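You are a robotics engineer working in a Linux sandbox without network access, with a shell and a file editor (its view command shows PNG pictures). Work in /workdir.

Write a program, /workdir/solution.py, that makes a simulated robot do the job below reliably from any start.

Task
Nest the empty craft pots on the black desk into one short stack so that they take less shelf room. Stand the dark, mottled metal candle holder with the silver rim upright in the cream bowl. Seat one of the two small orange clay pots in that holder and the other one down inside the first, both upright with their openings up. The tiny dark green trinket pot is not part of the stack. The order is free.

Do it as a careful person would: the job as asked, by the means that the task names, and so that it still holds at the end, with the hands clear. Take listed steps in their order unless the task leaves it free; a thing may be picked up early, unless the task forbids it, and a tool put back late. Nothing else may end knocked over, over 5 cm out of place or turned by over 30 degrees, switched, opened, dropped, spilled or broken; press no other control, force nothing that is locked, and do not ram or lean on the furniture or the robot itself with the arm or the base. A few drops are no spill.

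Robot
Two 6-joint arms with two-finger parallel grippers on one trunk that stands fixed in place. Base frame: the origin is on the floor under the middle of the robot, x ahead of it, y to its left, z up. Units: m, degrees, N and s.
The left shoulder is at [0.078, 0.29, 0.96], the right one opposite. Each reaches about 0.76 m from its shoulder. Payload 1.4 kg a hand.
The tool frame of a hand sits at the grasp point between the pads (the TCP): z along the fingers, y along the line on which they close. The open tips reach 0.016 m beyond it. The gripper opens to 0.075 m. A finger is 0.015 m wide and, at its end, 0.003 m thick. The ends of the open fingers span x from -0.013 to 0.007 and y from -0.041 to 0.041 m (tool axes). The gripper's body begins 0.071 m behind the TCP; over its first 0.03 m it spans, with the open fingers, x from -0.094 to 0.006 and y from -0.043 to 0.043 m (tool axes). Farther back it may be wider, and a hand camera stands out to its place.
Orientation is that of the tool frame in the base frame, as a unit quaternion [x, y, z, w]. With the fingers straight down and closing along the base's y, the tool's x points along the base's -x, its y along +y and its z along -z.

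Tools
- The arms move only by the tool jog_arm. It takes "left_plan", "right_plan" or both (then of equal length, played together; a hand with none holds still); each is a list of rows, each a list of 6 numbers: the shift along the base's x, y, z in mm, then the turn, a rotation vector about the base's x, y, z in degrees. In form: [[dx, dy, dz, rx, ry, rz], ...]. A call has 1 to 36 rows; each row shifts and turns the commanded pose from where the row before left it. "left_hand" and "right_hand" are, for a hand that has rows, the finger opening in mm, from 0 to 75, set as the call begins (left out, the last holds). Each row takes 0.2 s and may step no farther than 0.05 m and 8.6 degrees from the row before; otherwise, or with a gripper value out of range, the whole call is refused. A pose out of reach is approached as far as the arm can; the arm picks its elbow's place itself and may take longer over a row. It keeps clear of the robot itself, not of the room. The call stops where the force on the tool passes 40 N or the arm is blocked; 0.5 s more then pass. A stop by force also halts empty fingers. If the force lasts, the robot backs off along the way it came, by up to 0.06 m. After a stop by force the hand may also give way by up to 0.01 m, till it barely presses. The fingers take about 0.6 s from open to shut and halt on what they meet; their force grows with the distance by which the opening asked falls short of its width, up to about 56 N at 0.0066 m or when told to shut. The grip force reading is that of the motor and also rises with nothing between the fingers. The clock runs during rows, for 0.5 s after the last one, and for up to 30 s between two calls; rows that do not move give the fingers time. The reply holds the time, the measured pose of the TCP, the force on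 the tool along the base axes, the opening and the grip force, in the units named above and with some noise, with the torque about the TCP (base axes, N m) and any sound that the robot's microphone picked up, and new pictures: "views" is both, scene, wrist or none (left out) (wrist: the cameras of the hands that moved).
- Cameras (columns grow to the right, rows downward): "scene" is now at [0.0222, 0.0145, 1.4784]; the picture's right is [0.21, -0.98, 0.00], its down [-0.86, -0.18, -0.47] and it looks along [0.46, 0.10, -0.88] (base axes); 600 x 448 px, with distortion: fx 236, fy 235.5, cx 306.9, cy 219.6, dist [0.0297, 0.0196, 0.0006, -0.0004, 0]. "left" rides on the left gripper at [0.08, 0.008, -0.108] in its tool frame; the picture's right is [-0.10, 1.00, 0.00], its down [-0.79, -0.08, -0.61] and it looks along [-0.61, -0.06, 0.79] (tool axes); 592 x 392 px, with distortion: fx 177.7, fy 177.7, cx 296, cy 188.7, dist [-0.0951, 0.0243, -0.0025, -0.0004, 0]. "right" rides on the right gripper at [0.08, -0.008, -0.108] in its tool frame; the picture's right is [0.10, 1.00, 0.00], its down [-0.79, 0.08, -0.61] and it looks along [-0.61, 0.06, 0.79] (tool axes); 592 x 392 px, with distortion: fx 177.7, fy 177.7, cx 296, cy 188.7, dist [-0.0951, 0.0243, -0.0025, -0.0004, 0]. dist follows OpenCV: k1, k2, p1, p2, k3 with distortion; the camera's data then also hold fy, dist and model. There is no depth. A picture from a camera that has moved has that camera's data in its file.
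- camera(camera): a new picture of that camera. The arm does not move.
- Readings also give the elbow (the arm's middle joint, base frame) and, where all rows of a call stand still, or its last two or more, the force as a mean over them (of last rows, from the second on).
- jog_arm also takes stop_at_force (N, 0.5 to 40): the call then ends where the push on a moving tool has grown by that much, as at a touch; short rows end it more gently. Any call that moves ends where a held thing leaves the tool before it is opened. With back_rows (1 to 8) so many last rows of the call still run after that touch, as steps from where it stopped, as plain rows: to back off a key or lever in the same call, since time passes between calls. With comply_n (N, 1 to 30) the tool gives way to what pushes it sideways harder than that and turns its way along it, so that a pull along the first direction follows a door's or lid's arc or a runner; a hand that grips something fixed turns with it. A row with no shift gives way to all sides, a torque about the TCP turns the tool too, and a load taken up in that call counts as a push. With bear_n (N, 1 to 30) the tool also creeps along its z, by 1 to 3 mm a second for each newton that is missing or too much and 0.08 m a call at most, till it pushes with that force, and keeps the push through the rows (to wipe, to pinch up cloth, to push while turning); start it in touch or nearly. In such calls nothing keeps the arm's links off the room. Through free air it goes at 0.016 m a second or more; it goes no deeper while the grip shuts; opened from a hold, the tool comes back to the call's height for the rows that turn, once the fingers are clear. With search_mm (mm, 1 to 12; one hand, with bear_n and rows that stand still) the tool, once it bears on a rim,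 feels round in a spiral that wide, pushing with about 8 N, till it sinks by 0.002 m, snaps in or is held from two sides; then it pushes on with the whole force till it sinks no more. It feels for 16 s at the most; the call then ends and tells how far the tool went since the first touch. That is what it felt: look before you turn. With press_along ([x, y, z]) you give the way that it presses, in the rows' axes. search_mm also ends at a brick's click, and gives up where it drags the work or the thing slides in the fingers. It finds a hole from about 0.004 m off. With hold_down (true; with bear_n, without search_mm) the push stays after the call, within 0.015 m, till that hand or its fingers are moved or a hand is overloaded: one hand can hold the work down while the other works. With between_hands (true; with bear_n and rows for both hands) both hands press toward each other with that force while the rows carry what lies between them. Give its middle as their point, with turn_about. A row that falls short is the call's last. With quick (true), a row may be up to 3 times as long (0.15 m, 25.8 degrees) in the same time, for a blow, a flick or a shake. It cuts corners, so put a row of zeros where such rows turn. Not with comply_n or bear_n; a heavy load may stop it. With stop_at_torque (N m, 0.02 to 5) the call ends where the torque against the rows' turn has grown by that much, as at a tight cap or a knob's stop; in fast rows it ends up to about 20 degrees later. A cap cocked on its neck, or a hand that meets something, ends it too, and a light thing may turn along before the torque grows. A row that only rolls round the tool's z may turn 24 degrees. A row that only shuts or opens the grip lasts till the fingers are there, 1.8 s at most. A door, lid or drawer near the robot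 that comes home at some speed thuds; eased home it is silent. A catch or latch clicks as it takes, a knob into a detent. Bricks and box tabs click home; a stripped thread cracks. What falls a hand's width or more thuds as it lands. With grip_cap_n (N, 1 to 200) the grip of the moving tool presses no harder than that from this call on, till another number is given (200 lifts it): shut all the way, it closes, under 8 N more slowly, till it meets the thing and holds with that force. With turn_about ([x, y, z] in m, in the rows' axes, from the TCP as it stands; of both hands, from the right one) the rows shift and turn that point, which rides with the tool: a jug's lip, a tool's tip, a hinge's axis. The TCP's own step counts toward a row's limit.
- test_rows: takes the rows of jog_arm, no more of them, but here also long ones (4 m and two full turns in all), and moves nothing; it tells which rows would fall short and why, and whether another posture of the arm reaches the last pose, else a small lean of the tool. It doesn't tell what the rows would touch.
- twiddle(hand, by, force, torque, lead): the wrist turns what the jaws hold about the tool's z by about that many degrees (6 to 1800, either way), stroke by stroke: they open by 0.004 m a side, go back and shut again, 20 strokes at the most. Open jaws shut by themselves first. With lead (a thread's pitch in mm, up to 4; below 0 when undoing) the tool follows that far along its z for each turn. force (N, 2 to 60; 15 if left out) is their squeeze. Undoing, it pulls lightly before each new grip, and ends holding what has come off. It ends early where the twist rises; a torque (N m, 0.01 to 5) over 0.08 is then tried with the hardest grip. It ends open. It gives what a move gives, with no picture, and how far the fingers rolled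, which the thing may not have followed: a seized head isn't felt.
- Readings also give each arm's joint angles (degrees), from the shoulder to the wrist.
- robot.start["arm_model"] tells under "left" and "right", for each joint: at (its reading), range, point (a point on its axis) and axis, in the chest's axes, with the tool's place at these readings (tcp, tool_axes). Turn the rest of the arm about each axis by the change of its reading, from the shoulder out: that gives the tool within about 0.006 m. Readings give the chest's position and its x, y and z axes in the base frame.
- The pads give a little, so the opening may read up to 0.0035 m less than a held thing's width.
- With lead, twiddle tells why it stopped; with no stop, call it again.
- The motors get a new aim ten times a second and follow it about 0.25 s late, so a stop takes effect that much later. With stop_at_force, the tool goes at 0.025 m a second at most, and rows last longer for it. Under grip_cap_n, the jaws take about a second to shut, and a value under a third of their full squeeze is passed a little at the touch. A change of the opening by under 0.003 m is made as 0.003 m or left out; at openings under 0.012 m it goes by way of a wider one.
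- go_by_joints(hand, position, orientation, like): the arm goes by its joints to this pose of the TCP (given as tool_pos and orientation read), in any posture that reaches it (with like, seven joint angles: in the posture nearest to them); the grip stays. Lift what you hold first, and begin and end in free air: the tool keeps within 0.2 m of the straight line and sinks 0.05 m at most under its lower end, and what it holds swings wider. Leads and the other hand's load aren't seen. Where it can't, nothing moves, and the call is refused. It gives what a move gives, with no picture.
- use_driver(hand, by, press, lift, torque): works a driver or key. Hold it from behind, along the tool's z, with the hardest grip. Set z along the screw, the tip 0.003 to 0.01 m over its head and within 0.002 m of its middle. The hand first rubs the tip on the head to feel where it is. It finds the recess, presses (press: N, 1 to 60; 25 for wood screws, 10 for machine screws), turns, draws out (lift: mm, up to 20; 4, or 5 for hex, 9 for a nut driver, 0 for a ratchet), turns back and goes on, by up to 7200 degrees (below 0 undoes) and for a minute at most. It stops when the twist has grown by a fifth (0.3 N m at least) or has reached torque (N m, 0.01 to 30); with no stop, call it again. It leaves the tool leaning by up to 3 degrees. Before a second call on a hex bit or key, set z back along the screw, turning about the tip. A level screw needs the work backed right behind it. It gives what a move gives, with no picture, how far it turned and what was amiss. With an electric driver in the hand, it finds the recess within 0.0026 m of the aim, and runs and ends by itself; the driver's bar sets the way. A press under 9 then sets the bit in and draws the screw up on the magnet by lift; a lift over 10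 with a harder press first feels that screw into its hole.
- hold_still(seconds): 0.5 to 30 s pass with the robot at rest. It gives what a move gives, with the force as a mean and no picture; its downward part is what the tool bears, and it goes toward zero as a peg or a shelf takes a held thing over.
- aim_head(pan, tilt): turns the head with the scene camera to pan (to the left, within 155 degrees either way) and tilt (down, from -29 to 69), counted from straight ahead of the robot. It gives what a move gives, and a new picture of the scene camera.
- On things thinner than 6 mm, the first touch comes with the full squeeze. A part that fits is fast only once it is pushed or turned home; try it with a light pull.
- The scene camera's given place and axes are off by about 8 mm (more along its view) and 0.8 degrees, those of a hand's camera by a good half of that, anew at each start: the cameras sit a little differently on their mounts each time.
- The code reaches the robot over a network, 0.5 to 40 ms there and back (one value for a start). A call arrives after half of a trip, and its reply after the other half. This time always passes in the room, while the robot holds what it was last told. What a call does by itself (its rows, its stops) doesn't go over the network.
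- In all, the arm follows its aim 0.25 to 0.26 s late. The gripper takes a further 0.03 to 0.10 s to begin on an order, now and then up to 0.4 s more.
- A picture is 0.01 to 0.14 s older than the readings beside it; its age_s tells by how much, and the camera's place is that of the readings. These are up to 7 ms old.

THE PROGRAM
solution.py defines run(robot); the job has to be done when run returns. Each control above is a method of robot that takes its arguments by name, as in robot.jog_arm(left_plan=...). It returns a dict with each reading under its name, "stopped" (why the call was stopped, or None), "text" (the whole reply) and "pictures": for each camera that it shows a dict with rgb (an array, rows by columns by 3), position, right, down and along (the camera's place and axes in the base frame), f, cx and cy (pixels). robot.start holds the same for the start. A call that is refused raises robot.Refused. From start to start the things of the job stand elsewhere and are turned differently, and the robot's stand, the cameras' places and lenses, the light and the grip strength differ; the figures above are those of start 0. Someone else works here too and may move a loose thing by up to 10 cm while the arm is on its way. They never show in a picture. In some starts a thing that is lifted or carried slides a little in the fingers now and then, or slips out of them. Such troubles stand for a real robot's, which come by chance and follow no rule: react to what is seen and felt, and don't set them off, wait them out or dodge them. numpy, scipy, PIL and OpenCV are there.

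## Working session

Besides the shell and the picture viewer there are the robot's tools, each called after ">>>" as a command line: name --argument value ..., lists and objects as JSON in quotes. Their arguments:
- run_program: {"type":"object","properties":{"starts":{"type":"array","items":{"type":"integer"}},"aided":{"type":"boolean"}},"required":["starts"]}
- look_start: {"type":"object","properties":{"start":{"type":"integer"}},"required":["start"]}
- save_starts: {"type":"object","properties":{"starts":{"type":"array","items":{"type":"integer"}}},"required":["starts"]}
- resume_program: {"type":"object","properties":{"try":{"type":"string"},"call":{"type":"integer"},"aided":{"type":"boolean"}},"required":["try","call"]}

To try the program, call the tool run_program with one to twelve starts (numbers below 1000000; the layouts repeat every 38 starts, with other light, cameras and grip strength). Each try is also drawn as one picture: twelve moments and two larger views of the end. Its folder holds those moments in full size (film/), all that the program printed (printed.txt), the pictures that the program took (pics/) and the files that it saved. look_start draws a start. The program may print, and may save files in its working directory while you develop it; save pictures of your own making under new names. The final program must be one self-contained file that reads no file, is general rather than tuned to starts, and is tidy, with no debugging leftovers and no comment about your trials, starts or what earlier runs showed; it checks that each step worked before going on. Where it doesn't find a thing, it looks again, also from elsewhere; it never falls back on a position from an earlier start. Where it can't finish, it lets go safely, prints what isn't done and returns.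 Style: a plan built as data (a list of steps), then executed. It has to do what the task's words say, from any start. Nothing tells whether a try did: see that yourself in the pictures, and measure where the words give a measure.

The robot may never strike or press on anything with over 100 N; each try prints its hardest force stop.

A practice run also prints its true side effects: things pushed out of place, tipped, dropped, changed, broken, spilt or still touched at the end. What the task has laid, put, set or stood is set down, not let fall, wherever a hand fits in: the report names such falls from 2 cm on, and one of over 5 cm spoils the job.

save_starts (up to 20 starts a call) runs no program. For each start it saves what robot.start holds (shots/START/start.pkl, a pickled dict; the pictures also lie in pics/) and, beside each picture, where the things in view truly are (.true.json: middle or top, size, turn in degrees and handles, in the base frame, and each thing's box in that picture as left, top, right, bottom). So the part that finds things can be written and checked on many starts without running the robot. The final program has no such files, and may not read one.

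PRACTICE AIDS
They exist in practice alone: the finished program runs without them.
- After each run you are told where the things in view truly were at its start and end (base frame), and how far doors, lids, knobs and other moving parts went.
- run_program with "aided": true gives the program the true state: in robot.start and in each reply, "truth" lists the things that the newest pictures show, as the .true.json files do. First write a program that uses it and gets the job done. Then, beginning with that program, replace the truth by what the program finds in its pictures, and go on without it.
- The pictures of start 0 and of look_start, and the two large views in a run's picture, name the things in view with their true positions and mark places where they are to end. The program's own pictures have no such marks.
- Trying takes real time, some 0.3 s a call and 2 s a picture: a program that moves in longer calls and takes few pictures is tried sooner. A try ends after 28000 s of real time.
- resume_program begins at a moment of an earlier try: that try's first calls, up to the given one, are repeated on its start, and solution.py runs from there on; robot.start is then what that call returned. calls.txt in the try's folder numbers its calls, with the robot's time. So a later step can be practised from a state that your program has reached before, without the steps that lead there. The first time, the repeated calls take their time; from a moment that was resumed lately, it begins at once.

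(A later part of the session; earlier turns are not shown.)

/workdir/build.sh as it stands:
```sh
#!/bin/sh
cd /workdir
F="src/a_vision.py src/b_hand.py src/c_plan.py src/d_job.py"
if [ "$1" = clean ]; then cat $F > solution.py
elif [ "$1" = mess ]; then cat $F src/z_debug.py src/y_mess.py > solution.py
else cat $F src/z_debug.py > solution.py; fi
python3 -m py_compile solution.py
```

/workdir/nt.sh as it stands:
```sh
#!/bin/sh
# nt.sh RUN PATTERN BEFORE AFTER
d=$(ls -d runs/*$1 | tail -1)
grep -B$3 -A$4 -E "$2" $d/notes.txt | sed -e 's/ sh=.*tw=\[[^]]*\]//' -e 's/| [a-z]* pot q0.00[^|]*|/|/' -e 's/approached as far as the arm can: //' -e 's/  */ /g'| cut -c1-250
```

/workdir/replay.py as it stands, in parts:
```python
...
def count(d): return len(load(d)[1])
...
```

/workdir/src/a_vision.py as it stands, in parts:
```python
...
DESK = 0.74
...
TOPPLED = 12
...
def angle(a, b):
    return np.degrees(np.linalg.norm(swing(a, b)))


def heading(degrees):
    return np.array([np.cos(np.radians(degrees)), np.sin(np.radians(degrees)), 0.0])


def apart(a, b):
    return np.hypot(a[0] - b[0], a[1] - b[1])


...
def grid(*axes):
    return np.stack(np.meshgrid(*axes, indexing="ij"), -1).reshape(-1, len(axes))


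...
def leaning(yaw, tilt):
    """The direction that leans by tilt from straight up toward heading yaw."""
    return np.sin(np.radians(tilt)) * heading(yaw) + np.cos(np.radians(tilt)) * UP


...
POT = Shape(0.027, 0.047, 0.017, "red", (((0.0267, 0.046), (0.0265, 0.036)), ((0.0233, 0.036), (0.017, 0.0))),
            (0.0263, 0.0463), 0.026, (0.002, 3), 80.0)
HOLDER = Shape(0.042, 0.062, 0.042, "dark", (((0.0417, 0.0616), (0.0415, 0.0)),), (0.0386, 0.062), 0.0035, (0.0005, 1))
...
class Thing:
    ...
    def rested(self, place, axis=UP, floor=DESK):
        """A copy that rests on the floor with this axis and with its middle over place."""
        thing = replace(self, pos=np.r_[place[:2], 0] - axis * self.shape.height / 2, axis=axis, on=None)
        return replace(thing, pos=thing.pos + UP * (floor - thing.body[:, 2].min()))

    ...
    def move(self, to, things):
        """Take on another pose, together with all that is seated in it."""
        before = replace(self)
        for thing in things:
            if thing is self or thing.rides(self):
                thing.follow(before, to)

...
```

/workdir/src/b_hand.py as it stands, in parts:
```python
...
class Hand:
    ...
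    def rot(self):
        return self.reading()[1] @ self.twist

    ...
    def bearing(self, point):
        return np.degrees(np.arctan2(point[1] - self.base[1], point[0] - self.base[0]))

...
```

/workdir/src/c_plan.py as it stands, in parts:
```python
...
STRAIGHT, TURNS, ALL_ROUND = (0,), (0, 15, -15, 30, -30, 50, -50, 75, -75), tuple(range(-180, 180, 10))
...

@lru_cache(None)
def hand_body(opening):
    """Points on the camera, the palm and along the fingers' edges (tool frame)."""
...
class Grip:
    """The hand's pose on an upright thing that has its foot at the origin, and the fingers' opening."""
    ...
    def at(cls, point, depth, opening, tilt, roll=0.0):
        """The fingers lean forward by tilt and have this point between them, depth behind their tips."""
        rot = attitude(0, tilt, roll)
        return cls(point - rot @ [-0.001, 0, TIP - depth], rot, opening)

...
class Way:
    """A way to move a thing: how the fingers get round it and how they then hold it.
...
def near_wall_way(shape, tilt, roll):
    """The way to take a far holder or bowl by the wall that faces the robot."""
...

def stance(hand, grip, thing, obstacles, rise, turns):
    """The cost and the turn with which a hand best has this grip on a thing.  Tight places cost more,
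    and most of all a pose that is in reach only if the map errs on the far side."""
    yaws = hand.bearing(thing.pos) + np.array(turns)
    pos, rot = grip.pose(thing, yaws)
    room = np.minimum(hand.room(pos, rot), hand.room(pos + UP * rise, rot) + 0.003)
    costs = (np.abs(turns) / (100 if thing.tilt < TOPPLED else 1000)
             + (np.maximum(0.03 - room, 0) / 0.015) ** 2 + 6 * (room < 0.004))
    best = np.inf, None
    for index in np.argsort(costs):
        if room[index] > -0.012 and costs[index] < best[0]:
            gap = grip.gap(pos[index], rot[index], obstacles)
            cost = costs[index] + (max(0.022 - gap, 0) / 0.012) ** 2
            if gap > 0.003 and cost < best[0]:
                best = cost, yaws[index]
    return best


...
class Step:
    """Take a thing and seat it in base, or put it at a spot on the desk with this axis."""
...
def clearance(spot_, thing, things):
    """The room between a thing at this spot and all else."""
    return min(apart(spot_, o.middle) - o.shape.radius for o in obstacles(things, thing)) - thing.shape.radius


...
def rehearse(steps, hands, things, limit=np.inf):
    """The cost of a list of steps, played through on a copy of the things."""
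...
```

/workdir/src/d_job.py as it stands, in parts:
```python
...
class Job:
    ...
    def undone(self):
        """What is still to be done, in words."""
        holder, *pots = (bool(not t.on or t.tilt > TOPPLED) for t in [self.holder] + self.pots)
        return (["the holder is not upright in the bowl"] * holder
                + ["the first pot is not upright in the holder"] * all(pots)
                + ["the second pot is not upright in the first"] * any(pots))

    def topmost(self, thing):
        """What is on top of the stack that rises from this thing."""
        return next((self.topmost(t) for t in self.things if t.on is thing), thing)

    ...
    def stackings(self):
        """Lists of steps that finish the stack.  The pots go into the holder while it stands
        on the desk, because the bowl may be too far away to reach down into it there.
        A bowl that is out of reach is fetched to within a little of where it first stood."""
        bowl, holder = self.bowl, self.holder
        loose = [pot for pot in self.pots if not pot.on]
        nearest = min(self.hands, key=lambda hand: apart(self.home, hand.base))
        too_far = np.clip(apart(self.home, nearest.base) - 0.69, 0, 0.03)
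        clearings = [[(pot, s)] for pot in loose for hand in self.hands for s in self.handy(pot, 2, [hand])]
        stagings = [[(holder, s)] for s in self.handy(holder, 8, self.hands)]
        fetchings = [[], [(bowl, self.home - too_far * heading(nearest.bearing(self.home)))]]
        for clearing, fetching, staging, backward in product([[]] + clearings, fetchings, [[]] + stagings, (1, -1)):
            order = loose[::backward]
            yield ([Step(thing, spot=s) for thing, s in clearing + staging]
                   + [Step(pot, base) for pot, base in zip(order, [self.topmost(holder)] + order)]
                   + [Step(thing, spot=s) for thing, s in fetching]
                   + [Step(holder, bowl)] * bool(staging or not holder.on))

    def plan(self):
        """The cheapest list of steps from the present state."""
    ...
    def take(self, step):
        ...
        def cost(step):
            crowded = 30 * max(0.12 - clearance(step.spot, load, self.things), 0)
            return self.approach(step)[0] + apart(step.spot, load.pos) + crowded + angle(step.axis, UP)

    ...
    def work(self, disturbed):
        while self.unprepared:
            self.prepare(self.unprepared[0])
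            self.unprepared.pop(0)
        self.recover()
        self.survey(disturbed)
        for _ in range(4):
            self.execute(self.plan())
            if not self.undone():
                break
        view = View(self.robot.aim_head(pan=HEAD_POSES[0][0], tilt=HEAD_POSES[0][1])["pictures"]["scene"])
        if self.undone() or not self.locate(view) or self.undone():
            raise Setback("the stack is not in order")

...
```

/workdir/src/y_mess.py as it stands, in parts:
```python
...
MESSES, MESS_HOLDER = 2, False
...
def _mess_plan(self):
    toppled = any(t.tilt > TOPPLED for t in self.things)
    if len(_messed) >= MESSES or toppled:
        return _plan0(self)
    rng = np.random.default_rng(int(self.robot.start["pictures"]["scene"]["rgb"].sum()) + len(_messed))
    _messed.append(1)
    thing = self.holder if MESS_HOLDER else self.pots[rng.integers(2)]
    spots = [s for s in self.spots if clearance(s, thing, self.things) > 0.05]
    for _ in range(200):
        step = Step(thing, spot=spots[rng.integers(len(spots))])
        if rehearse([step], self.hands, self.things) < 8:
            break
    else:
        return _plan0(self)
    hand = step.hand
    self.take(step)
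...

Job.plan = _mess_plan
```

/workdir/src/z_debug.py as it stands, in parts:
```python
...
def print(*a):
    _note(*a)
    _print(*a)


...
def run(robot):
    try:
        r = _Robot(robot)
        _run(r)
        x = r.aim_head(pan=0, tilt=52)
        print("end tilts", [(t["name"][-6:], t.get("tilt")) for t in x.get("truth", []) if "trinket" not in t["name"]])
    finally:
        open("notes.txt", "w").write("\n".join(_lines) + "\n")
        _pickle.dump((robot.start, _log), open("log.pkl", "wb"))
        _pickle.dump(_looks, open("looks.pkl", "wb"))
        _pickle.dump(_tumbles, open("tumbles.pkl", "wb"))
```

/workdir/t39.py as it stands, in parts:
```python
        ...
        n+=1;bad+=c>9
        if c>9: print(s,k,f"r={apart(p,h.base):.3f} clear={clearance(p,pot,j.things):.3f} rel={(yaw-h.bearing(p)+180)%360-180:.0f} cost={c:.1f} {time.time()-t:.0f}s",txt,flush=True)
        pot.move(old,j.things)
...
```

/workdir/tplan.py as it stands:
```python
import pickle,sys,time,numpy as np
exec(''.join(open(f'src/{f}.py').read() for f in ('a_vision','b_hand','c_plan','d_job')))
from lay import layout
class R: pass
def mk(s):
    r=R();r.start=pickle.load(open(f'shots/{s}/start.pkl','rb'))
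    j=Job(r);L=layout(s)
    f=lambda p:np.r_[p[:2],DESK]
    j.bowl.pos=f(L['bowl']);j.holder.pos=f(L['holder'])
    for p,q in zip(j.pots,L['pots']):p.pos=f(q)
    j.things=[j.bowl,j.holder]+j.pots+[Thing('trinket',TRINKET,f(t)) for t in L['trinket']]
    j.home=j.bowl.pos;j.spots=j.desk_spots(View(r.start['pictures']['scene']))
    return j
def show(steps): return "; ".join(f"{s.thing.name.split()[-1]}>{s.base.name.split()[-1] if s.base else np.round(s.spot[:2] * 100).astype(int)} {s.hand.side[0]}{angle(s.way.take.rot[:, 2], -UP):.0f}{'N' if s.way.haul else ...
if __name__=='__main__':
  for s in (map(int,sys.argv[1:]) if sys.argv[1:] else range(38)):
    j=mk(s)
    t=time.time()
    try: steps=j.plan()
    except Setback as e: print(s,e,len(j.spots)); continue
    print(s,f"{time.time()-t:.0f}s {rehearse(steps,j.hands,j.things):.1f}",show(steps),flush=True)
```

```bash
cd /workdir && python3 - <<'E'
p='src/c_plan.py';s=open(p).read()
a=s.index("@lru_cache(None)\ndef ways(");b=s.index("def stance(")
s=s[:a]+'''def pot_rim_grips(tilt):
    return [Grip.at((0, side * 0.023, 0.042), 0.008, 0.02, tilt) for side in (1, -1) if abs(tilt) < 40]


def holder_rim_grips(tilt, opening):
    shallower = 0.004 * np.sin(np.radians(tilt))
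    return [Grip.at((shallower, side * 0.039, 0.052 + abs(shallower)), 0.011, opening, tilt) for side in (1, -1)]


def toppled_grips(shape):
    """The grips on a thing that lies or is to lie, each with its cost: by the rim, round it, or end to end."""
    if shape is HOLDER:
        return ([((tilt / 55) ** 4, grip) for tilt in range(-55, 56, 10) for grip in holder_rim_grips(tilt, 0.022)]
                + [(1.5, Grip.at((-0.02, 0, 0.031), 0.002, 0.075, 90, roll)) for roll in (90, -90)])
    grips = [(1.5, Grip.at((0.024, 0, 0.0235), 0.002, 0.064, 90, roll)) for roll in (90, -90)]
    for tilt in range(-145, 146, 10):
        grips.append(((tilt / 150) ** 4, Grip.at((0, 0, 0.041), 0.012, 0.07, tilt)))
        grips += [(0.7, Grip.at((0, 0, 0.022), 0.008, 0.058, tilt))] * (abs(tilt) > 100)
        grips += [(1.0, grip) for grip in pot_rim_grips(tilt)]
    return grips


def upright_grips(shape, base, laden):
    """The grips on a standing thing, each with its cost.  Only a pot held by its rim fits into the holder."""
    tilts = range(12, 63, 5)
    if shape is POT and base is HOLDER:
        return [((tilt / 28) ** 4, grip) for tilt in tilts for grip in pot_rim_grips(tilt)]
    if shape is POT:
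        return [((tilt / 50) ** 4, Grip.at((0, 0, 0.041), 0.012, 0.075, tilt)) for tilt in tilts]
    opening = 0.014 if laden else 0.022
    return [((tilt / 55) ** 4, grip) for tilt in tilts for grip in holder_rim_grips(tilt, opening) if shape is HOLDER]


@lru_cache(None)
def ways(shape, base, laden, toppled):
    """The ways to move a thing into a base of that shape (None: onto the desk), cheapest first."""
    grips, turns = (toppled_grips(shape), ALL_ROUND) if toppled else (upright_grips(shape, base, laden), TURNS)
    found = [Way(cost, grip, grip, turns) for cost, grip in grips]
    if shape is not POT and not (base or laden or toppled):
        found += [near_wall_way(shape, tilt, roll) for tilt, roll in grid(range(32, 63, 5), (90, -90))]
    return sorted(found, key=lambda way: way.cost)


'''+s[b:]
open(p,'w').write(s)
E
cat > t40.py <<'E'
# whole righting plans for pots that have rolled far out or against something
import sys,time,numpy as np
if len(sys.argv)>2:
    import builtins;_o=builtins.open
    builtins.open=lambda f,*a,**k:_o(f.replace('src/',sys.argv[2]+'/') if isinstance(f,str) else f,*a,**k)
from tplan import *
part=int(sys.argv[1]);rng=np.random.default_rng(0);n=bad=0
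def kind(w):
    g=w.take
    return 'rim' if g.opening<0.03 else 'end' if abs(g.rot[2,1])>0.9 else 'foot' if g.opening<0.06 else 'side'
def test(j,pot,p,yaw,tag):
    old=replace(pot)
    pot.move(pot.rested(p,leaning(yaw,80)),j.things)
    h=min(j.hands,key=lambda h:apart(p,h.base));t=time.time()
    try: steps=j.plan();c=rehearse(steps,j.hands,j.things);txt=show(steps)+' '+kind(steps[0].way)
    except Setback: c=np.inf;txt=''
    print(tag,f"r={apart(p,h.base):.3f} clear={clearance(p,pot,j.things):.3f} rel={(yaw-h.bearing(p)+180)%360-180:.0f} cost={c:.1f} {time.time()-t:.0f}s",txt,flush=True)
    pot.move(old,j.things)
    return c==np.inf
if part==0:
    j=mk(12);j.pots[0].pos=np.array([.385,.3,DESK]);test(j,j.pots[1],np.array([.662,-.001,DESK]),-5,'s12')
    j=mk(28);test(j,j.pots[1],np.array([.729,-.13,DESK]),-58,'s28')
for s in range(38):
    j=mk(s)
    for k in range(2):
        pot=j.pots[k%2]
        for _ in range(3000):
            p=pot.pos+heading(rng.uniform(0,360))*rng.uniform(0.02,0.15)
            c=clearance(p,pot,j.things);r=min(apart(p,h.base) for h in j.hands)
            if -0.003<c<0.006 or (c>0 and r>0.64 and k): break
        else: continue
        yaw=rng.uniform(0,360)
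        if s%2==part: n+=1;bad+=test(j,pot,p,yaw,f'{s} {k}')
print('bad',bad,n)
E
export OMP_NUM_THREADS=1 OPENBLAS_NUM_THREADS=1; (python3 t40.py 0 > v/t40_0.txt &  python3 t40.py 0 old/v13 > v/t40_1.txt; wait); cat v/t40_0.txt; grep -E "inf|bad" v/t40_1.txt
```

```text
s12 r=0.672 clear=-0.003 rel=-31 cost=inf 9s 
s28 r=0.690 clear=0.089 rel=-72 cost=8.0 11s pot>[38  6] r125; pot>[38  6] l55 foot
0 0 r=0.358 clear=0.000 rel=8 cost=4.1 8s pot>[38 24] l115; pot>[38 24] l35 foot
0 1 r=0.623 clear=0.004 rel=44 cost=2.9 7s pot>[42  6] l35 rim
2 0 r=0.461 clear=-0.003 rel=-57 cost=4.2 9s pot>[42 22] l125; pot>[42 22] l45 foot
2 1 r=0.759 clear=0.174 rel=37 cost=inf 3s 
4 0 r=0.515 clear=0.003 rel=-160 cost=2.5 8s pot>[38  0] r15 rim
4 1 r=0.652 clear=0.053 rel=130 cost=2.5 8s pot>[38  0] l35 rim
6 0 r=0.474 clear=-0.002 rel=-31 cost=2.6 6s pot>[38 -2] r35 rim
6 1 r=0.297 clear=0.004 rel=123 cost=1.7 3s pot>[48 30] l35 side
8 0 r=0.513 clear=0.005 rel=14 cost=5.8 5s pot>[44 -4] l35 rim
10 0 r=0.623 clear=0.003 rel=57 cost=4.8 6s pot>[38  0] l125; pot>[38  0] r45 foot
10 1 r=0.656 clear=0.035 rel=-44 cost=5.1 6s pot>[38  0] r125; pot>[38  0] l45 foot
12 0 r=0.600 clear=0.004 rel=-97 cost=5.0 7s pot>[40  2] r35 rim
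12 1 r=0.677 clear=0.035 rel=22 cost=5.8 6s pot>[40  2] r125; pot>[40  2] r55 foot
14 0 r=0.481 clear=0.005 rel=152 cost=2.5 7s pot>[50  6] l15 rim
14 1 r=0.702 clear=0.026 rel=-125 cost=3.6 5s pot>[48 18] l35 rim
16 0 r=0.541 clear=0.004 rel=-39 cost=4.5 6s pot>[ 38 -30] r35 rim
16 1 r=0.657 clear=0.190 rel=122 cost=2.5 5s pot>[38  0] l25 rim
18 0 r=0.547 clear=0.004 rel=-98 cost=3.6 6s pot>[38  2] r35 rim
18 1 r=0.640 clear=0.005 rel=-54 cost=3.6 6s pot>[38  2] r35 rim
22 0 r=0.474 clear=0.006 rel=-26 cost=4.5 6s pot>[44 -8] r35 rim
22 1 r=0.491 clear=-0.003 rel=121 cost=1.7 6s pot>[44 -8] l35 side
24 0 r=0.621 clear=0.001 rel=171 cost=2.7 9s pot>[42  6] l5 rim
24 1 r=0.648 clear=0.179 rel=30 cost=4.5 7s pot>[38 24] r125; pot>[38 24] l35 foot
26 0 r=0.475 clear=0.004 rel=23 cost=6.0 6s pot>[38  0] l115; pot>[38  0] r55 foot
26 1 r=0.649 clear=0.090 rel=99 cost=3.2 6s pot>[ 38 -30] r35 rim
28 0 r=0.464 clear=0.003 rel=-115 cost=2.6 7s pot>[38  0] r35 rim
28 1 r=0.570 clear=0.002 rel=111 cost=2.3 5s pot>[38  0] l55 side
30 0 r=0.474 clear=0.005 rel=157 cost=2.5 4s pot>[50 16] l35 side
30 1 r=0.740 clear=0.206 rel=-53 cost=inf 3s 
32 0 r=0.499 clear=-0.002 rel=-84 cost=4.1 9s pot>[38  0] l105; pot>[38  0] r45 foot
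32 1 r=0.598 clear=-0.002 rel=-145 cost=2.5 7s pot>[38 30] l15 rim
34 0 r=0.476 clear=0.003 rel=-127 cost=4.9 7s pot>[40 10] l125; pot>[40 10] l55 foot
34 1 r=0.683 clear=0.108 rel=-5 cost=7.3 4s pot>[40 10] l135; pot>[40 10] l55 foot
36 0 r=0.454 clear=0.002 rel=59 cost=22.5 5s pot>[38 -6] r90; pot>[38 -6] r35 end
36 1 r=0.398 clear=-0.001 rel=130 cost=2.2 4s pot>[38 30] l35 side
bad 2 35
s28 r=0.690 clear=0.089 rel=-72 cost=inf 6s 
0 1 r=0.623 clear=0.004 rel=44 cost=inf 5s 
2 1 r=0.759 clear=0.174 rel=37 cost=inf 2s 
6 0 r=0.474 clear=-0.002 rel=-31 cost=inf 5s 
8 0 r=0.513 clear=0.005 rel=14 cost=inf 4s 
14 0 r=0.481 clear=0.005 rel=152 cost=inf 4s 
14 1 r=0.702 clear=0.026 rel=-125 cost=inf 3s 
18 0 r=0.547 clear=0.004 rel=-98 cost=inf 4s 
22 0 r=0.474 clear=0.006 rel=-26 cost=inf 4s 
30 1 r=0.740 clear=0.206 rel=-53 cost=inf 2s 
36 0 r=0.454 clear=0.002 rel=59 cost=inf 4s 
bad 10 35
```

```bash
cd /workdir && for d in runs/0{12,15,16,18,19,20,21}_*; do echo -n "${d#runs/}:"; grep -h "end tilts" $d/printed.txt 2>/dev/null | sed -e "s/end tilts//" -e "s/'g bowl', 0//" -e "s/[^0-9,]//g" -e 's/,\+/ /g' | tr '\n' ';'; done | fold -w 200; echo; ./nt.sh 021_start19 "Done" 32 0
```

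```text
012_start12: 0 0 0;012_start15: 2 2 2;012_start17: 0 2 0;012_start18: 3 3 3;012_start19: 4 4 2;012_start24: 2 4 2;012_start25: 5 4 5;012_start26: 2 7 2;012_start28: 2 2 3;012_start29: 4 6 4;012_start3
: 3 3 3;012_start31: 6 ;015_start12: 3 4 3;015_start17: 1 1 1;015_start32: 1 1 1;015_start34: 5 5 6;015_start35: 5 5 8;015_start36: 2 2 6;015_start41: 3 3 3;015_start48: 7 7 7;015_start49: 3 3 3;015_s
tart51: 6 20 14;015_start56: 4 5 4;015_start71: 7 7 5;016_start107: 4 4 4;016_start109: 3 3 3;016_start37: 2 2 2;016_start51: 2 2 3;016_start71: 5 5 5;016_start73: 0 0 0;016_start79: 1 1 1;016_start80
: 7 7 7;016_start86: 90 0 0;016_start90: 4 4 4;016_start94: 1 1 1;016_start95: 7 9 7;018_start117: 2 2 4;018_start124: 1 1 1;018_start86: 7 7 7;019_start73: 2 2 3;020_start117: 3 3 3;020_start147: 4 4
 3;020_start149: 0 82 0;020_start155: 4 4 4;020_start156: 2 2 2;020_start160: 0 0 0;020_start162: 3 3 3;020_start163: 5 5 5;020_start164: 4 4 4;020_start170: 4 4 4;020_start171: 4 5 4 0 0 0;020_start1
93: 2 3 2;021_start12: 0 0 82;021_start19: 4 12 4;021_start25: 3 3 3;021_start28: 0 0 82;021_start3: 2 2 2;021_start34: 3 3 3;
L66 c304 r z=0.811 o=49.5 miss=[-1 -3 -1] | holder q0.84 [382 83 0] 0d e[ 9 19 0] 0d | pot q0.00 [382 81 4] 1d e[ 7 15 1] 0d | pot* q0.87 [384 85 30] 2d e[ 8 18 -1] 3d n2
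L67 c308 r z=0.885 o=59.3 miss=[ 0 -1 0] | holder q0.77 [383 82 0] 0d e[10 18 0] 0d | pot q0.00 [385 85 4] 1d e[ 9 19 1] 0d | pot q1.00 [385 85 31] 2d e[10 19 1] 3d n3
== holder bowl left [-1. 39. 57.]
L68 c311 l z=0.906 o=14.0 miss=[-5 1 -7] | holder q0.96 [384 91 0] 0d e[11 27 0] 0d | pot q0.00 [386 93 4] 1d e[10 27 1] 0d | pot q0.97 [386 93 31] 4d e[ 9 26 1] 3d n3
L69 c314 l z=0.847 o=14.0 miss=[-2 0 -1] | holder q0.85 [388 92 0] 0d e[15 28 0] 0d | pot q0.00 [392 94 4] 1d e[16 28 1] 0d | pot q0.87 [392 94 30] 5d e[15 28 0] 3d n3
L70 c321 l z=0.798 o=14.0 miss=[ 1 0 -1] | holder q0.78 [386 92 0] 0d e[13 29 0] 0d | pot q0.00 [390 94 4] 1d e[15 29 1] 0d | pot q0.00 [390 94 30] 5d e[13 28 1] 1d n1
 !! call 323 t=647.7 ['stopped in row 8 (left hand): the held thing left the tool; the commanded pose is now the measured one']
Setback: stopped in row 8 (left hand): the held thing left the tool; the commanded pose is now the measured one
L71 c330 l z=0.874 o=19.9 miss=[ 2 0 -1] | holder q0.71 [386 81 0] 0d e[12 26 0] 0d | pot q0.00 [387 91 3] 0d e[11 25 0] 0d | pot q0.89 [387 91 30] 3d e[11 24 0] 5d n3
L72 c331 l z=0.874 o=19.9 miss=[ 2 0 -1] | holder q0.83 [386 81 0] 0d e[12 26 0] 0d | pot q0.00 [386 90 3] 0d e[10 24 0] 0d | pot q1.00 [386 90 31] 4d e[10 24 0] 5d n3
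map [('bowl', 748, 209, 0, None), ('holder', 386, 81, 0, None), ('pot', 386, 90, 0, 'holder'), ('pot', 386, 90, 4, 'pot'), ('trinket', 565, 375, 0, None)]
plan 0s: holder>bowl l57
== holder bowl left [ -1. -39. 57.]
L73 c334 l z=0.906 o=14.0 miss=[-1 0 -3] | holder q0.91 [391 79 0] 0d e[17 24 0] 0d | pot q0.00 [391 89 3] 0d e[15 23 0] 0d | pot q1.00 [391 89 31] 4d e[15 22 0] 5d n3
L74 c337 l z=0.847 o=14.0 miss=[0 0 0] | holder q0.86 [395 81 0] 0d e[21 26 0] 0d | pot q0.00 [396 90 3] 0d e[20 24 0] 0d | pot q0.91 [396 90 31] 5d e[20 24 0] 5d n3
L75 c348 l z=0.796 o=14.0 miss=[1 0 0] | holder q0.69 [392 78 0] 0d e[18 24 0] 0d | pot q0.00 [394 88 3] 0d e[18 23 0] 0d | pot q0.00 [394 88 31] 5d e[17 24 0] 5d n1
L76 c353 l z=0.857 o=7.0 miss=[ 4 -2 6] | holder* q0.95 [389 79 60] 0d e[20 26 1] 1d n2
 !! call 354 t=701.4 ['stopped in row 12 (left hand): the held thing left the tool; the commanded pose is now the measured one']
Setback: stopped in row 12 (left hand): the held thing left the tool; the commanded pose is now the measured one
L77 c360 r z=0.889 o=19.9 miss=[-1 -1 -8] | holder q0.85 [520 -2 0] 0d e[ 7 15 0] 0d | pot q0.00 [519 -8 3] 0d e[ 6 20 0] 0d | pot q0.96 [519 -8 27] 1d e[ 9 19 -4] 8d n2
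L78 c361 r z=0.889 o=19.9 miss=[-1 -1 -8] | holder q0.87 [520 -2 0] 0d e[ 7 15 0] 0d | pot q0.00 [519 -9 3] 0d e[ 6 19 0] 0d | pot q0.96 [519 -9 27] 1d e[ 8 18 -3] 8d n2
map [('bowl', 750, 210, 0, None), ('holder', 520, -2, 0, None), ('pot', 519, -9, 0, 'holder'), ('pot', 519, -9, 1, 'pot'), ('trinket', 565, 375, 0, None)]
plan 1s: holder>bowl l57
== holder bowl left [-1. 39. 57.]
L79 c364 l z=0.898 o=14.0 miss=[ 2 -3 0] | holder q0.88 [530 3 0] 0d e[17 20 0] 0d | pot q0.00 [530 -8 3] 0d e[17 20 0] 0d | pot q1.00 [530 -8 31] 7d e[16 20 1] 8d n2
L80 c370 l z=0.846 o=14.0 miss=[-1 0 0] | holder q0.90 [530 6 0] 0d e[17 23 0] 0d | pot q0.00 [531 -6 3] 0d e[18 22 0] 0d | pot q0.90 [531 -6 31] 10d e[17 23 1] 8d n2
L81 c376 l z=0.797 o=14.0 miss=[0 0 0] | holder q0.79 [530 6 0] 0d e[14 21 0] 0d | pot q0.00 [532 -6 3] 0d e[16 20 0] 0d | pot q0.00 [532 -6 31] 10d e[15 21 1] 8d n1
L82 c382 l z=0.863 o=8.6 miss=[0 0 0] | holder* q0.93 [532 6 67] 1d e[16 20 2] 1d n1
L83 c384 l z=0.873 o=8.2 miss=[ 1 7 -13] | bowl q1.00 [756 213 0] 0d e[13 23 -1] 0d | holder* q0.96 [752 200 78] 7d e[14 22 2] 4d n2
L84 c389 l z=0.846 o=8.2 miss=[ 1 -1 1] | bowl q1.00 [756 213 0] 0d e[13 23 -1] 0d | holder* q0.90 [756 215 49] 10d e[13 21 2] 7d n2
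L85 c402 l z=0.809 o=7.8 miss=[-4 0 3] | bowl q0.82 [756 211 0] 0d e[13 21 -1] 0d | holder* q0.67 [761 213 13] 10d e[13 21 2] 7d n2
L86 c406 l z=0.888 o=17.9 miss=[-2 0 -4] | bowl q0.97 [755 212 0] 0d e[12 22 -1] 0d | holder q0.87 [755 214 10] 3d e[10 20 1] 4d | pot q0.00 [762 203 13] 3d e[11 20 0] 4d | pot q1.00 [762 203 39] 11d e[11 22 0] 12d n3
Done: both pots are nested in the holder, and the holder stands in the bowl.
```

```bash
cd /workdir && for d in runs/0{15,16,18,19,20,21}_*; do grep -h "^L" $d/notes.txt | tail -1 | python3 -c "
import sys,re
l=sys.stdin.read()
print('${d#runs/}',[(m[0][:3],m[1],m[2]+'/'+m[3]) for m in re.findall(r'\| (?:\w+ )?(holder|pot)\*? q(\S+) \[[^]]*\] (\d+)d e\[[^]]*\] (\d+)d',l) if m[1]!='0.00'])"; done | sed -e "s/[',()]//g" | paste - - | cut -c1-200
```

```text
015_start12 [hol 0.64 3/3 pot 0.89 5/4]	015_start17 [hol 0.96 1/1 pot 0.97 4/1]
015_start32 [hol 0.83 2/1 pot 0.89 2/1]	015_start34 [hol 1.00 4/5 pot 0.90 10/6]
015_start35 [hol 0.75 2/5 pot 0.81 10/8]	015_start36 [hol 0.84 1/2 pot 0.82 2/6]
015_start41 [hol 0.83 2/3 pot 0.97 5/3]	015_start48 [hol 0.85 7/7 pot 0.90 8/7]
015_start49 [hol 0.94 4/3 pot 0.87 3/3]	015_start51 [hol 0.84 3/6 pot 0.73 2/20]
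015_start56 [hol 0.59 3/4 pot 0.83 5/5]	015_start71 [hol 0.93 8/7 pot 0.97 11/5]
016_start107 [hol 0.77 3/4 pot 1.00 7/4]	016_start109 [hol 0.88 2/3 pot 1.00 4/3]
016_start37 [hol 0.84 2/2 pot 1.00 2/2]	016_start51 [hol 0.92 0/2 pot 1.00 1/3]
016_start71 [hol 0.92 5/5 pot 0.97 5/5]	016_start73 [hol 0.93 0/0 pot 1.00 2/0]
016_start79 [hol 0.78 1/1 pot 0.97 1/1]	016_start80 [hol 0.65 2/7 pot 0.93 7/7]
016_start86 []	016_start90 [hol 0.69 4/4 pot 1.00 6/4]
016_start94 [hol 0.80 2/1 pot 1.00 1/1]	016_start95 [hol 0.73 5/7 pot 1.00 8/9]
018_start117 [hol 0.85 2/2 pot 0.96 5/4]	018_start124 [hol 0.83 2/1 pot 0.97 2/1]
018_start86 [hol 0.87 7/7 pot 1.00 7/7]	019_start73 [hol 0.88 2/2 pot 1.00 3/3]
020_start117 [hol 0.80 2/3 pot 0.92 4/3]	020_start147 [hol 0.88 3/4 pot 1.00 2/3]
020_start149 []	020_start155 [hol 0.94 5/4 pot 1.00 5/4]
020_start156 [hol 0.87 1/2 pot 0.97 3/2]	020_start160 [hol 0.91 1/0 pot 1.00 1/0]
020_start162 [hol 0.84 3/3 pot 1.00 3/3]	020_start163 [hol 0.92 6/5 pot 0.97 4/5]
020_start164 [hol 0.74 5/4 pot 1.00 5/4]	020_start170 [hol 0.82 2/4 pot 0.97 4/4]
020_start171 [hol 0.64 2/4 pot 1.00 4/5]	020_start193 [hol 0.77 2/2 pot 1.00 4/3]
021_start12 []	021_start19 [hol 0.87 3/4 pot 1.00 11/12]
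021_start25 [hol 1.00 2/3 pot 1.00 5/3]	021_start28 []
021_start3 [hol 0.93 2/2 pot 1.00 4/2]	021_start34 [hol 0.80 2/3 pot 1.00 2/3]
```

```bash
cd /workdir && python3 - <<'E'
def edit(p,pairs):
    s=open(p).read()
    for a,b in pairs:
        assert s.count(a)==1,a
        s=s.replace(a,b)
    open(p,'w').write(s)
edit('src/c_plan.py',[
('''        grips += [(0.7, Grip.at((0, 0, 0.022), 0.008, 0.058, tilt))] * (abs(tilt) > 100)
''','''        grips += [((tilt / 150) ** 4, Grip.at((0, 0, 0.022), 0.01, 0.06, tilt))] * (abs(tilt) > 120)
''')])
edit('src/d_job.py',[
('''    def topmost(self, thing):
''','''    def askew(self):
        """Whether the second pot has caught at a slant in the first."""
        top = self.topmost(self.holder)
        return top.on in self.pots and top.tilt > 9 and angle(top.axis, self.holder.axis) > 6

    def topmost(self, thing):
'''),
('''        bowl, holder = self.bowl, self.holder
        loose''','''        bowl, holder, top = self.bowl, self.holder, self.topmost(self.holder)
        loose'''),
('''zip(order, [self.topmost(holder)] + order)]
''','''zip(order, [top] + order)]
                   + [Step(top, top.on)] * int(self.askew())
'''),
('''            if not self.undone():
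                break
''','''            if not (self.undone() or self.askew()):
                break
''')])
edit('src/y_mess.py',[
('''Job.plan = _mess_plan''','''_grips0, _kind = toppled_grips, [None]


def toppled_grips(shape):
    kinds = {"rim": lambda g: g.opening < 0.03, "end": lambda g: abs(g.rot[2, 1]) > 0.9}
    return [(c - 4 * bool(_kind[0] and kinds[_kind[0]](g)), g) for c, g in _grips0(shape)]


def _kind_plan(self):
    fresh = len(_messed) > len(_planned)
    _kind[0] = ("end", "rim")[len(_messed) % 2] if fresh else None
    _planned.extend([1] * fresh)
    ways.cache_clear()
    if not any(t.tilt > TOPPLED for t in self.things) and len(_messed) >= MESSES and not _askewed:
        Job.askew = _force_askew
    return _mess_plan(self)


_askew0, _askewed, _planned = Job.askew, [], []


def _force_askew(self):
    if self.undone() or len(_askewed) > 0:
        return _askew0(self)
    return True


_execute0 = Job.execute


def _execute(self, steps):
    if any(s.thing.on is s.base and s.base for s in steps):
        _askewed.append(1)
    return _execute0(self, steps)


Job.plan, Job.execute = _kind_plan, _execute'''),
("spots = [s for s in self.spots if clearance(s, thing, self.things) > 0.05]","spots = [s for s in self.spots if clearance(s, thing, self.things) > 0.05 and 0.46 < s[0] < 0.62]")])
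edit('src/z_debug.py',[("{'N' if s.way.haul else ''}","{'N' if s.way.haul else 'E' if abs(s.way.take.rot[2, 1]) > 0.9 else 'R' if s.way.pinches else ''}")])
E
sed -i 's/c - 4 \* bool(_kind\[0\] and kinds\[_kind\[0\]\](g))/c + 5 * bool(_kind[0] and not kinds[_kind[0]](g))/' src/y_mess.py
./build.sh mess && python3 -c "import solution"; export OMP_NUM_THREADS=1 OPENBLAS_NUM_THREADS=1; python3 tplan.py 3 12 19 28 | cut -c1-150
```

```text
3 13s 14.1 holder>[40  6] r57N; pot>holder r27; pot>pot l37; holder>bowl r57
12 13s 13.8 pot>[38 24] r42; holder>[40  2] r57N; pot>holder l12; pot>pot r42; holder>bowl l57
19 12s 13.0 holder>[38  0] r57N; pot>holder l22; pot>pot r32; holder>bowl l57
28 3s 6.7 pot>holder r22; pot>pot r42; holder>bowl l57
```

>>> run_program --starts '[0,4,6,16,22,26]' --aided true

```text
start 0: the program ran to its end; ended at 959 s after 417 calls; force stops 0; side effects: tower pots tipped; picture: runs/022_start0/film.png
truly, at the start (base frame, m): votive holder middle [0.665, -0.056, 0.771], turned 109.0 degrees; sorting bowl middle [0.539, 0.188, 0.762], turned -6.0 degrees; small clay pot middle [0.542, -0.031, 0.763], turned 15.0 degrees; small clay pot middle [0.378, 0.333, 0.763], turned 70.0 degrees; trinket pot lid middle [0.444, 0.447, 0.781], turned -45.0 degrees; trinket pot middle [0.444, 0.447, 0.757], turned -45.0 degrees
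truly, at the end (base frame, m): votive holder middle [0.665, -0.056, 0.771], turned 109.0 degrees; sorting bowl middle [0.546, 0.193, 0.762], turned -7.0 degrees; small clay pot middle [0.349, 0.095, 0.763], turned -13.0 degrees; small clay pot middle [0.556, 0.275, 0.76], turned -90.0 degrees; trinket pot lid middle [0.444, 0.447, 0.781], turned -45.0 degrees; trinket pot middle [0.444, 0.447, 0.757], turned -45.0 degrees
64.] truth ([0.491, 0.115, 0.76], 82)
tumble1 7s pot q1.06 tilt 0 yaw 0 [400. 347. 764.] truth ([0.378, 0.333, 0.763], 0)
plan 9s: pot>[42  6]lying l125; pot>[42  6] r35R
Setback: the fingers do not get round the pot
tumble2 8s pot q0.89 tilt 80 yaw 27 [506. 125. 764.] truth ([0.491, 0.116, 0.76], 82)
tumble3 6s pot q1.06 tilt 0 yaw 0 [403. 346. 764.] truth ([0.378, 0.333, 0.763], 0)
plan 12s: pot>[38 10]lying r125; pot>[38 10] l35
Setback: the fingers do not get round the pot
tumble4 5s pot q0.99 tilt 80 yaw 87 [378. 108. 764.] truth ([0.363, 0.094, 0.76], 82)
tumble5 5s pot q1.10 tilt 0 yaw 0 [403. 351. 764.] truth ([0.378, 0.333, 0.763], 0)
plan 3s: pot>[42  6] l35
  !! call 236 t=474.1 ['stopped in row 9 (left hand): the held thing left the tool; the commanded pose is now the measured one']
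Setback: stopped in row 9 (left hand): the held thing left the tool; the commanded pose is now the measured one
tumble6 5s pot q1.04 tilt 0 yaw 0 [368. 107. 764.] truth ([0.349, 0.095, 0.763], 0)
tumble7 6s pot q1.06 tilt 0 yaw 0 [402. 353. 764.] truth ([0.378, 0.333, 0.763], 0)
Setback: practice drop
tumble8 4s pot q0.95 tilt 80 yaw -169 [553. 285. 764.] truth ([0.536, 0.276, 0.761], 79)
tumble9 6s pot q1.09 tilt 0 yaw 0 [366. 114. 764.] truth ([0.349, 0.095, 0.763], 0)
plan 6s: pot>[38 24] l35R
Setback: the pot is not where it was
tumble10 5s pot q0.92 tilt 80 yaw -173 [568. 284. 764.] truth ([0.552, 0.275, 0.76], 82)
tumble11 6s pot q1.07 tilt 0 yaw 0 [367. 111. 764.] truth ([0.349, 0.095, 0.763], 0)
plan 5s: pot>[38 24] l35R
Setback: the pot is not where it was
tumble12 5s pot q0.90 tilt 80 yaw -179 [572. 279. 764.] truth ([0.556, 0.275, 0.76], 82)
tumble13 6s pot q1.06 tilt 0 yaw 0 [368. 107. 764.] truth ([0.349, 0.095, 0.763], 0)
plan 9s: pot>[38 24] l35R
Setback: the pot is not where it was
tumble14 7s pot q0.94 tilt 80 yaw 175 [567. 278. 764.] truth ([0.556, 0.275, 0.76], 82)
tumble15 6s pot q1.05 tilt 0 yaw 0 [365. 104. 764.] truth ([0.349, 0.095, 0.763], 0)
plan 9s: pot>[38 24] l35R
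Setback: the pot is not where it was
tumble16 7s pot q0.91 tilt 80 yaw -179 [567. 282. 764.] truth ([0.556, 0.275, 0.76], 82)
tumble17 5s pot q1.05 tilt 0 yaw 0 [365. 106. 764.] truth ([0.349, 0.095, 0.763], 0)
plan 5s: pot>[38 24] l35R
Setback: the pot is not where it was
Not done: the holder is not upright in the bowl; the first pot is not upright in the holder; the second pot is not upright in the first
end tilts [('holder', 0), ('g bowl', 0), ('ay pot', 0), ('ay pot', 82)]

start 4: the program ran to its end; ended at 745 s after 406 calls; force stops 0; side effects: none; picture: runs/022_start4/film.png
truly, at the start (base frame, m): votive holder middle [0.728, -0.128, 0.771], turned -119.0 degrees; sorting bowl middle [0.755, 0.174, 0.762], turned 138.0 degrees; small clay pot middle [0.564, 0.061, 0.763], turned 118.0 degrees; small clay pot middle [0.441, 0.177, 0.763], turned -24.0 degrees; trinket pot lid middle [0.546, 0.404, 0.781], turned -45.0 degrees; trinket pot middle [0.546, 0.404, 0.757], turned -45.0 degrees
truly, at the end (base frame, m): votive holder middle [0.755, 0.182, 0.78], turned -63.0 degrees; sorting bowl middle [0.753, 0.182, 0.762], turned 140.0 degrees; small clay pot middle [0.753, 0.175, 0.776], turned 178.0 degrees; small clay pot middle [0.766, 0.174, 0.823], turned 179.0 degrees; trinket pot lid middle [0.546, 0.404, 0.781], turned -45.0 degrees; trinket pot middle [0.546, 0.404, 0.757], turned -45.0 degrees
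Setback: the pot is not where it was
tumble0 7s pot q1.09 tilt 0 yaw 0 [638.  13. 764.] truth ([0.647, 0.022, 0.763], 0)
tumble1 6s pot q1.09 tilt 0 yaw 0 [426. 168. 764.] truth ([0.441, 0.177, 0.763], 0)
Setback: practice drop
tumble2 7s pot q0.98 tilt 80 yaw -58 [559. -96. 764.] truth ([0.567, -0.082, 0.76], 82)
tumble3 7s pot q1.10 tilt 0 yaw 0 [426. 168. 764.] truth ([0.441, 0.177, 0.763], 0)
plan 11s: pot>[38 -2] r55
plan 16s: holder>[ 46 -10] r42N; pot>holder r12R; pot>pot l32; holder>bowl l62R
  !! call 207 t=432.7 ['stopped in row 9 (left hand): the held thing left the tool; the commanded pose is now the measured one']
Setback: stopped in row 9 (left hand): the held thing left the tool; the commanded pose is now the measured one
tumble4 5s pot q0.98 tilt 80 yaw 156 [369. 182. 764.] truth ([0.383, 0.186, 0.76], 82)
plan 4s: pot>[38 30] l45
plan 2s: pot>pot l37; holder>bowl l62R
plan 1s: pot>pot l62
Setback: the bowl is not where it was
Setback: the place for the pot cannot be reached
Setback: the place for the pot cannot be reached
Setback: the place for the pot cannot be reached
Setback: the place for the pot cannot be reached
Setback: the place for the pot cannot be reached
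Setback: the place for the pot cannot be reached
Not done: the second pot is not upright in the first
end tilts [('holder', 4), ('g bowl', 0), ('ay pot', 4), ('ay pot', 4)]

start 6: the program ran to its end; ended at 538 s after 316 calls; force stops 0; side effects: none; picture: runs/022_start6/film.png
truly, at the start (base frame, m): votive holder middle [0.571, -0.207, 0.771], turned -89.0 degrees; sorting bowl middle [0.52, 0.109, 0.762], turned -127.0 degrees; small clay pot middle [0.326, 0.07, 0.763], turned 114.0 degrees; small clay pot middle [0.377, 0.194, 0.763], turned 169.0 degrees
truly, at the end (base frame, m): votive holder middle [0.521, 0.112, 0.78], turned -53.0 degrees; sorting bowl middle [0.52, 0.109, 0.762], turned -127.0 degrees; small clay pot middle [0.522, 0.106, 0.802], turned 59.0 degrees; small clay pot middle [0.522, 0.109, 0.776], turned -177.0 degrees
Setback: practice drop
tumble0 6s pot q0.97 tilt 80 yaw 3 [618. -74. 764.] truth ([0.614, -0.079, 0.76], 82)
tumble1 6s pot q1.08 tilt 0 yaw 0 [323.  65. 764.] truth ([0.326, 0.07, 0.763], 0)
plan 7s: pot>[ 38 -24]lying r125; pot>[ 38 -24] r35R
Setback: practice drop
tumble2 4s pot q1.10 tilt 0 yaw 0 [567. -42. 764.] truth ([0.558, -0.051, 0.763], 0)
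tumble3 4s pot q1.10 tilt 0 yaw 0 [ 387. -235.  764.] truth ([0.379, -0.238, 0.763], 0)
plan 2s: pot>holder r17R; pot>pot r27; holder>bowl r42R
Setback: min() iterable argument is empty
plan 0s: pot>pot l17
Done: both pots are nested in the holder, and the holder stands in the bowl.
end tilts [('holder', 7), ('g bowl', 0), ('ay pot', 5), ('ay pot', 7)]

start 16: the program ran to its end; ended at 624 s after 371 calls; force stops 0; side effects: none; picture: runs/022_start16/film.png
truly, at the start (base frame, m): votive holder middle [0.462, -0.162, 0.771], turned -7.0 degrees; sorting bowl middle [0.604, -0.028, 0.762], turned 61.0 degrees; small clay pot middle [0.43, 0.091, 0.763], turned 180.0 degrees; small clay pot middle [0.589, 0.221, 0.763], turned -19.0 degrees
truly, at the end (base frame, m): votive holder middle [0.6, -0.04, 0.78], turned -3.0 degrees; sorting bowl middle [0.599, -0.042, 0.762], turned 59.0 degrees; small clay pot middle [0.606, -0.032, 0.777], turned -148.0 degrees; small clay pot middle [0.603, -0.035, 0.804], turned 27.0 degrees
Setback: practice drop
tumble0 7s pot q1.00 tilt 80 yaw 10 [656. 336. 764.] truth ([0.658, 0.344, 0.76], 82)
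tumble1 7s pot q1.10 tilt 0 yaw 0 [431.  87. 764.] truth ([0.43, 0.091, 0.763], 0)
plan 7s: pot>[38 -6]lying l125; pot>[38 -6] l35R
Setback: practice drop
tumble2 4s pot q1.10 tilt 0 yaw 0 [425.  85. 764.] truth ([0.43, 0.091, 0.763], 0)
tumble3 6s pot q1.10 tilt 0 yaw 0 [487. 219. 764.] truth ([0.491, 0.223, 0.763], 0)
plan 3s: pot>holder r22R; pot>pot l42; holder>bowl r37R
plan 1s: pot>pot r42
Done: both pots are nested in the holder, and the holder stands in the bowl.
end tilts [('holder', 7), ('g bowl', 0), ('ay pot', 7), ('ay pot', 9)]

start 22: the program ran to its end; ended at 627 s after 374 calls; force stops 0; side effects: none; picture: runs/022_start22/film.png
truly, at the start (base frame, m): votive holder middle [0.558, -0.146, 0.771], turned 104.0 degrees; sorting bowl middle [0.588, 0.139, 0.762], turned -169.0 degrees; small clay pot middle [0.407, 0.014, 0.763], turned -179.0 degrees; small clay pot middle [0.52, 0.308, 0.763], turned 159.0 degrees
truly, at the end (base frame, m): votive holder middle [0.586, 0.141, 0.78], turned 130.0 degrees; sorting bowl middle [0.587, 0.139, 0.762], turned -169.0 degrees; small clay pot middle [0.578, 0.14, 0.776], turned -137.0 degrees; small clay pot middle [0.58, 0.138, 0.803], turned -157.0 degrees
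truly, parts that move: printer head clean button slides from 0 (shut) to 3 (open) mm: -0 at the start, -0 to -0 on the way, -0 at the end; printer test page button slides from 0 (shut) to 3 (open) mm: -0 at the start, -0 to -0 on the way, -0 at the end
Setback: practice drop
tumble0 7s pot q1.00 tilt 80 yaw 62 [ 557. -214.  764.] truth ([0.552, -0.221, 0.76], 82)
tumble1 5s pot q1.10 tilt 0 yaw 0 [533. 320. 764.] truth ([0.52, 0.308, 0.763], 0)
plan 8s: pot>[44 -8]lying r125; pot>[44 -8] l25R
Setback: practice drop
tumble2 5s pot q0.98 tilt 80 yaw 83 [473. 240. 764.] truth ([0.458, 0.231, 0.76], 82)
tumble3 6s pot q1.10 tilt 0 yaw 0 [447. -92. 764.] truth ([0.44, -0.103, 0.763], 0)
plan 6s: pot>[54  0] l35
plan 2s: pot>holder r17R; pot>pot r27; holder>bowl r57R
plan 0s: pot>pot l37
Done: both pots are nested in the holder, and the holder stands in the bowl.
end tilts [('holder', 6), ('g bowl', 0), ('ay pot', 6), ('ay pot', 6)]

start 26: the program ran to its end; ended at 1109 s after 574 calls; force stops 1, the hardest at 40 N; side effects: none; picture: runs/022_start26/film.png
truly, at the start (base frame, m): votive holder middle [0.57, -0.249, 0.771], turned 60.0 degrees; sorting bowl middle [0.607, 0.17, 0.762], turned -116.0 degrees; small clay pot middle [0.56, -0.078, 0.763], turned -175.0 degrees; small clay pot middle [0.414, 0.203, 0.763], turned 49.0 degrees
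truly, at the end (base frame, m): votive holder middle [0.607, 0.173, 0.78], turned 144.0 degrees; sorting bowl middle [0.607, 0.171, 0.762], turned -116.0 degrees; small clay pot middle [0.605, 0.163, 0.802], turned -114.0 degrees; small clay pot middle [0.605, 0.164, 0.775], turned 123.0 degrees
.10 tilt 0 yaw 0 [582. -71. 764.] truth ([0.56, -0.078, 0.763], 0)
plan 6s: pot>[38  0]lying l115; pot>[38  0] r35
  !! call 145 t=361.5 ['stopped in row 10 (right hand): the held thing left the tool; the commanded pose is now the measured one']
Setback: stopped in row 10 (right hand): the held thing left the tool; the commanded pose is now the measured one
tumble6 6s pot q0.95 tilt 80 yaw -89 [387. -69. 764.] truth ([0.372, -0.07, 0.76], 82)
tumble7 4s pot q1.10 tilt 0 yaw 0 [580. -74. 764.] truth ([0.56, -0.078, 0.763], 0)
plan 3s: pot>[38  0] r35
Setback: the fingers do not get round the pot
tumble8 4s pot q0.94 tilt 80 yaw -95 [387. -69. 764.] truth ([0.372, -0.07, 0.76], 82)
tumble9 6s pot q1.10 tilt 0 yaw 0 [580. -75. 764.] truth ([0.56, -0.078, 0.763], 0)
plan 4s: pot>[ 38 -30] r35
  !! call 229 t=538.5 ['stopped in row 10 (right hand): the held thing left the tool; the commanded pose is now the measured one']
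Setback: stopped in row 10 (right hand): the held thing left the tool; the commanded pose is now the measured one
tumble10 5s pot q0.98 tilt 80 yaw -97 [ 374. -152.  764.] truth ([0.358, -0.156, 0.76], 82)
tumble11 5s pot q1.10 tilt 0 yaw 0 [580. -77. 764.] truth ([0.56, -0.078, 0.763], 0)
plan 4s: pot>[38  0] r35
  !! call 277 t=631.2 ['stopped in row 4 (right hand): the force on the tool passed its limit at 40 N (the readings are from after the stop); the commanded pose is now the measured one']
Setback: stopped in row 4 (right hand): the force on the tool passed its limit at 40 N (the readings are from after the stop); the commanded pose is now the measured one
tumble12 5s pot q0.98 tilt 80 yaw -98 [ 373. -150.  764.] truth ([0.358, -0.156, 0.76], 82)
tumble13 6s pot q1.10 tilt 0 yaw 0 [579. -76. 764.] truth ([0.56, -0.078, 0.763], 0)
plan 3s: pot>[38  0] r35
  !! call 313 t=715.7 ['stopped in row 11 (right hand): the held thing left the tool; the commanded pose is now the measured one']
Setback: stopped in row 11 (right hand): the held thing left the tool; the commanded pose is now the measured one
tumble14 5s pot q1.10 tilt 0 yaw 0 [579. -77. 764.] truth ([0.56, -0.078, 0.763], 0)
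tumble15 6s pot q0.96 tilt 80 yaw -34 [ 403. -164.  764.] truth ([0.386, -0.17, 0.76], 82)
plan 4s: pot>[38  0] r55
plan 3s: holder>[ 38 -10] r22R; pot>holder r12R; pot>pot r27; holder>bowl l27R
plan 1s: pot>pot l32
Done: both pots are nested in the holder, and the holder stands in the bowl.
end tilts [('holder', 5), ('g bowl', 0), ('ay pot', 1), ('ay pot', 5)]
```

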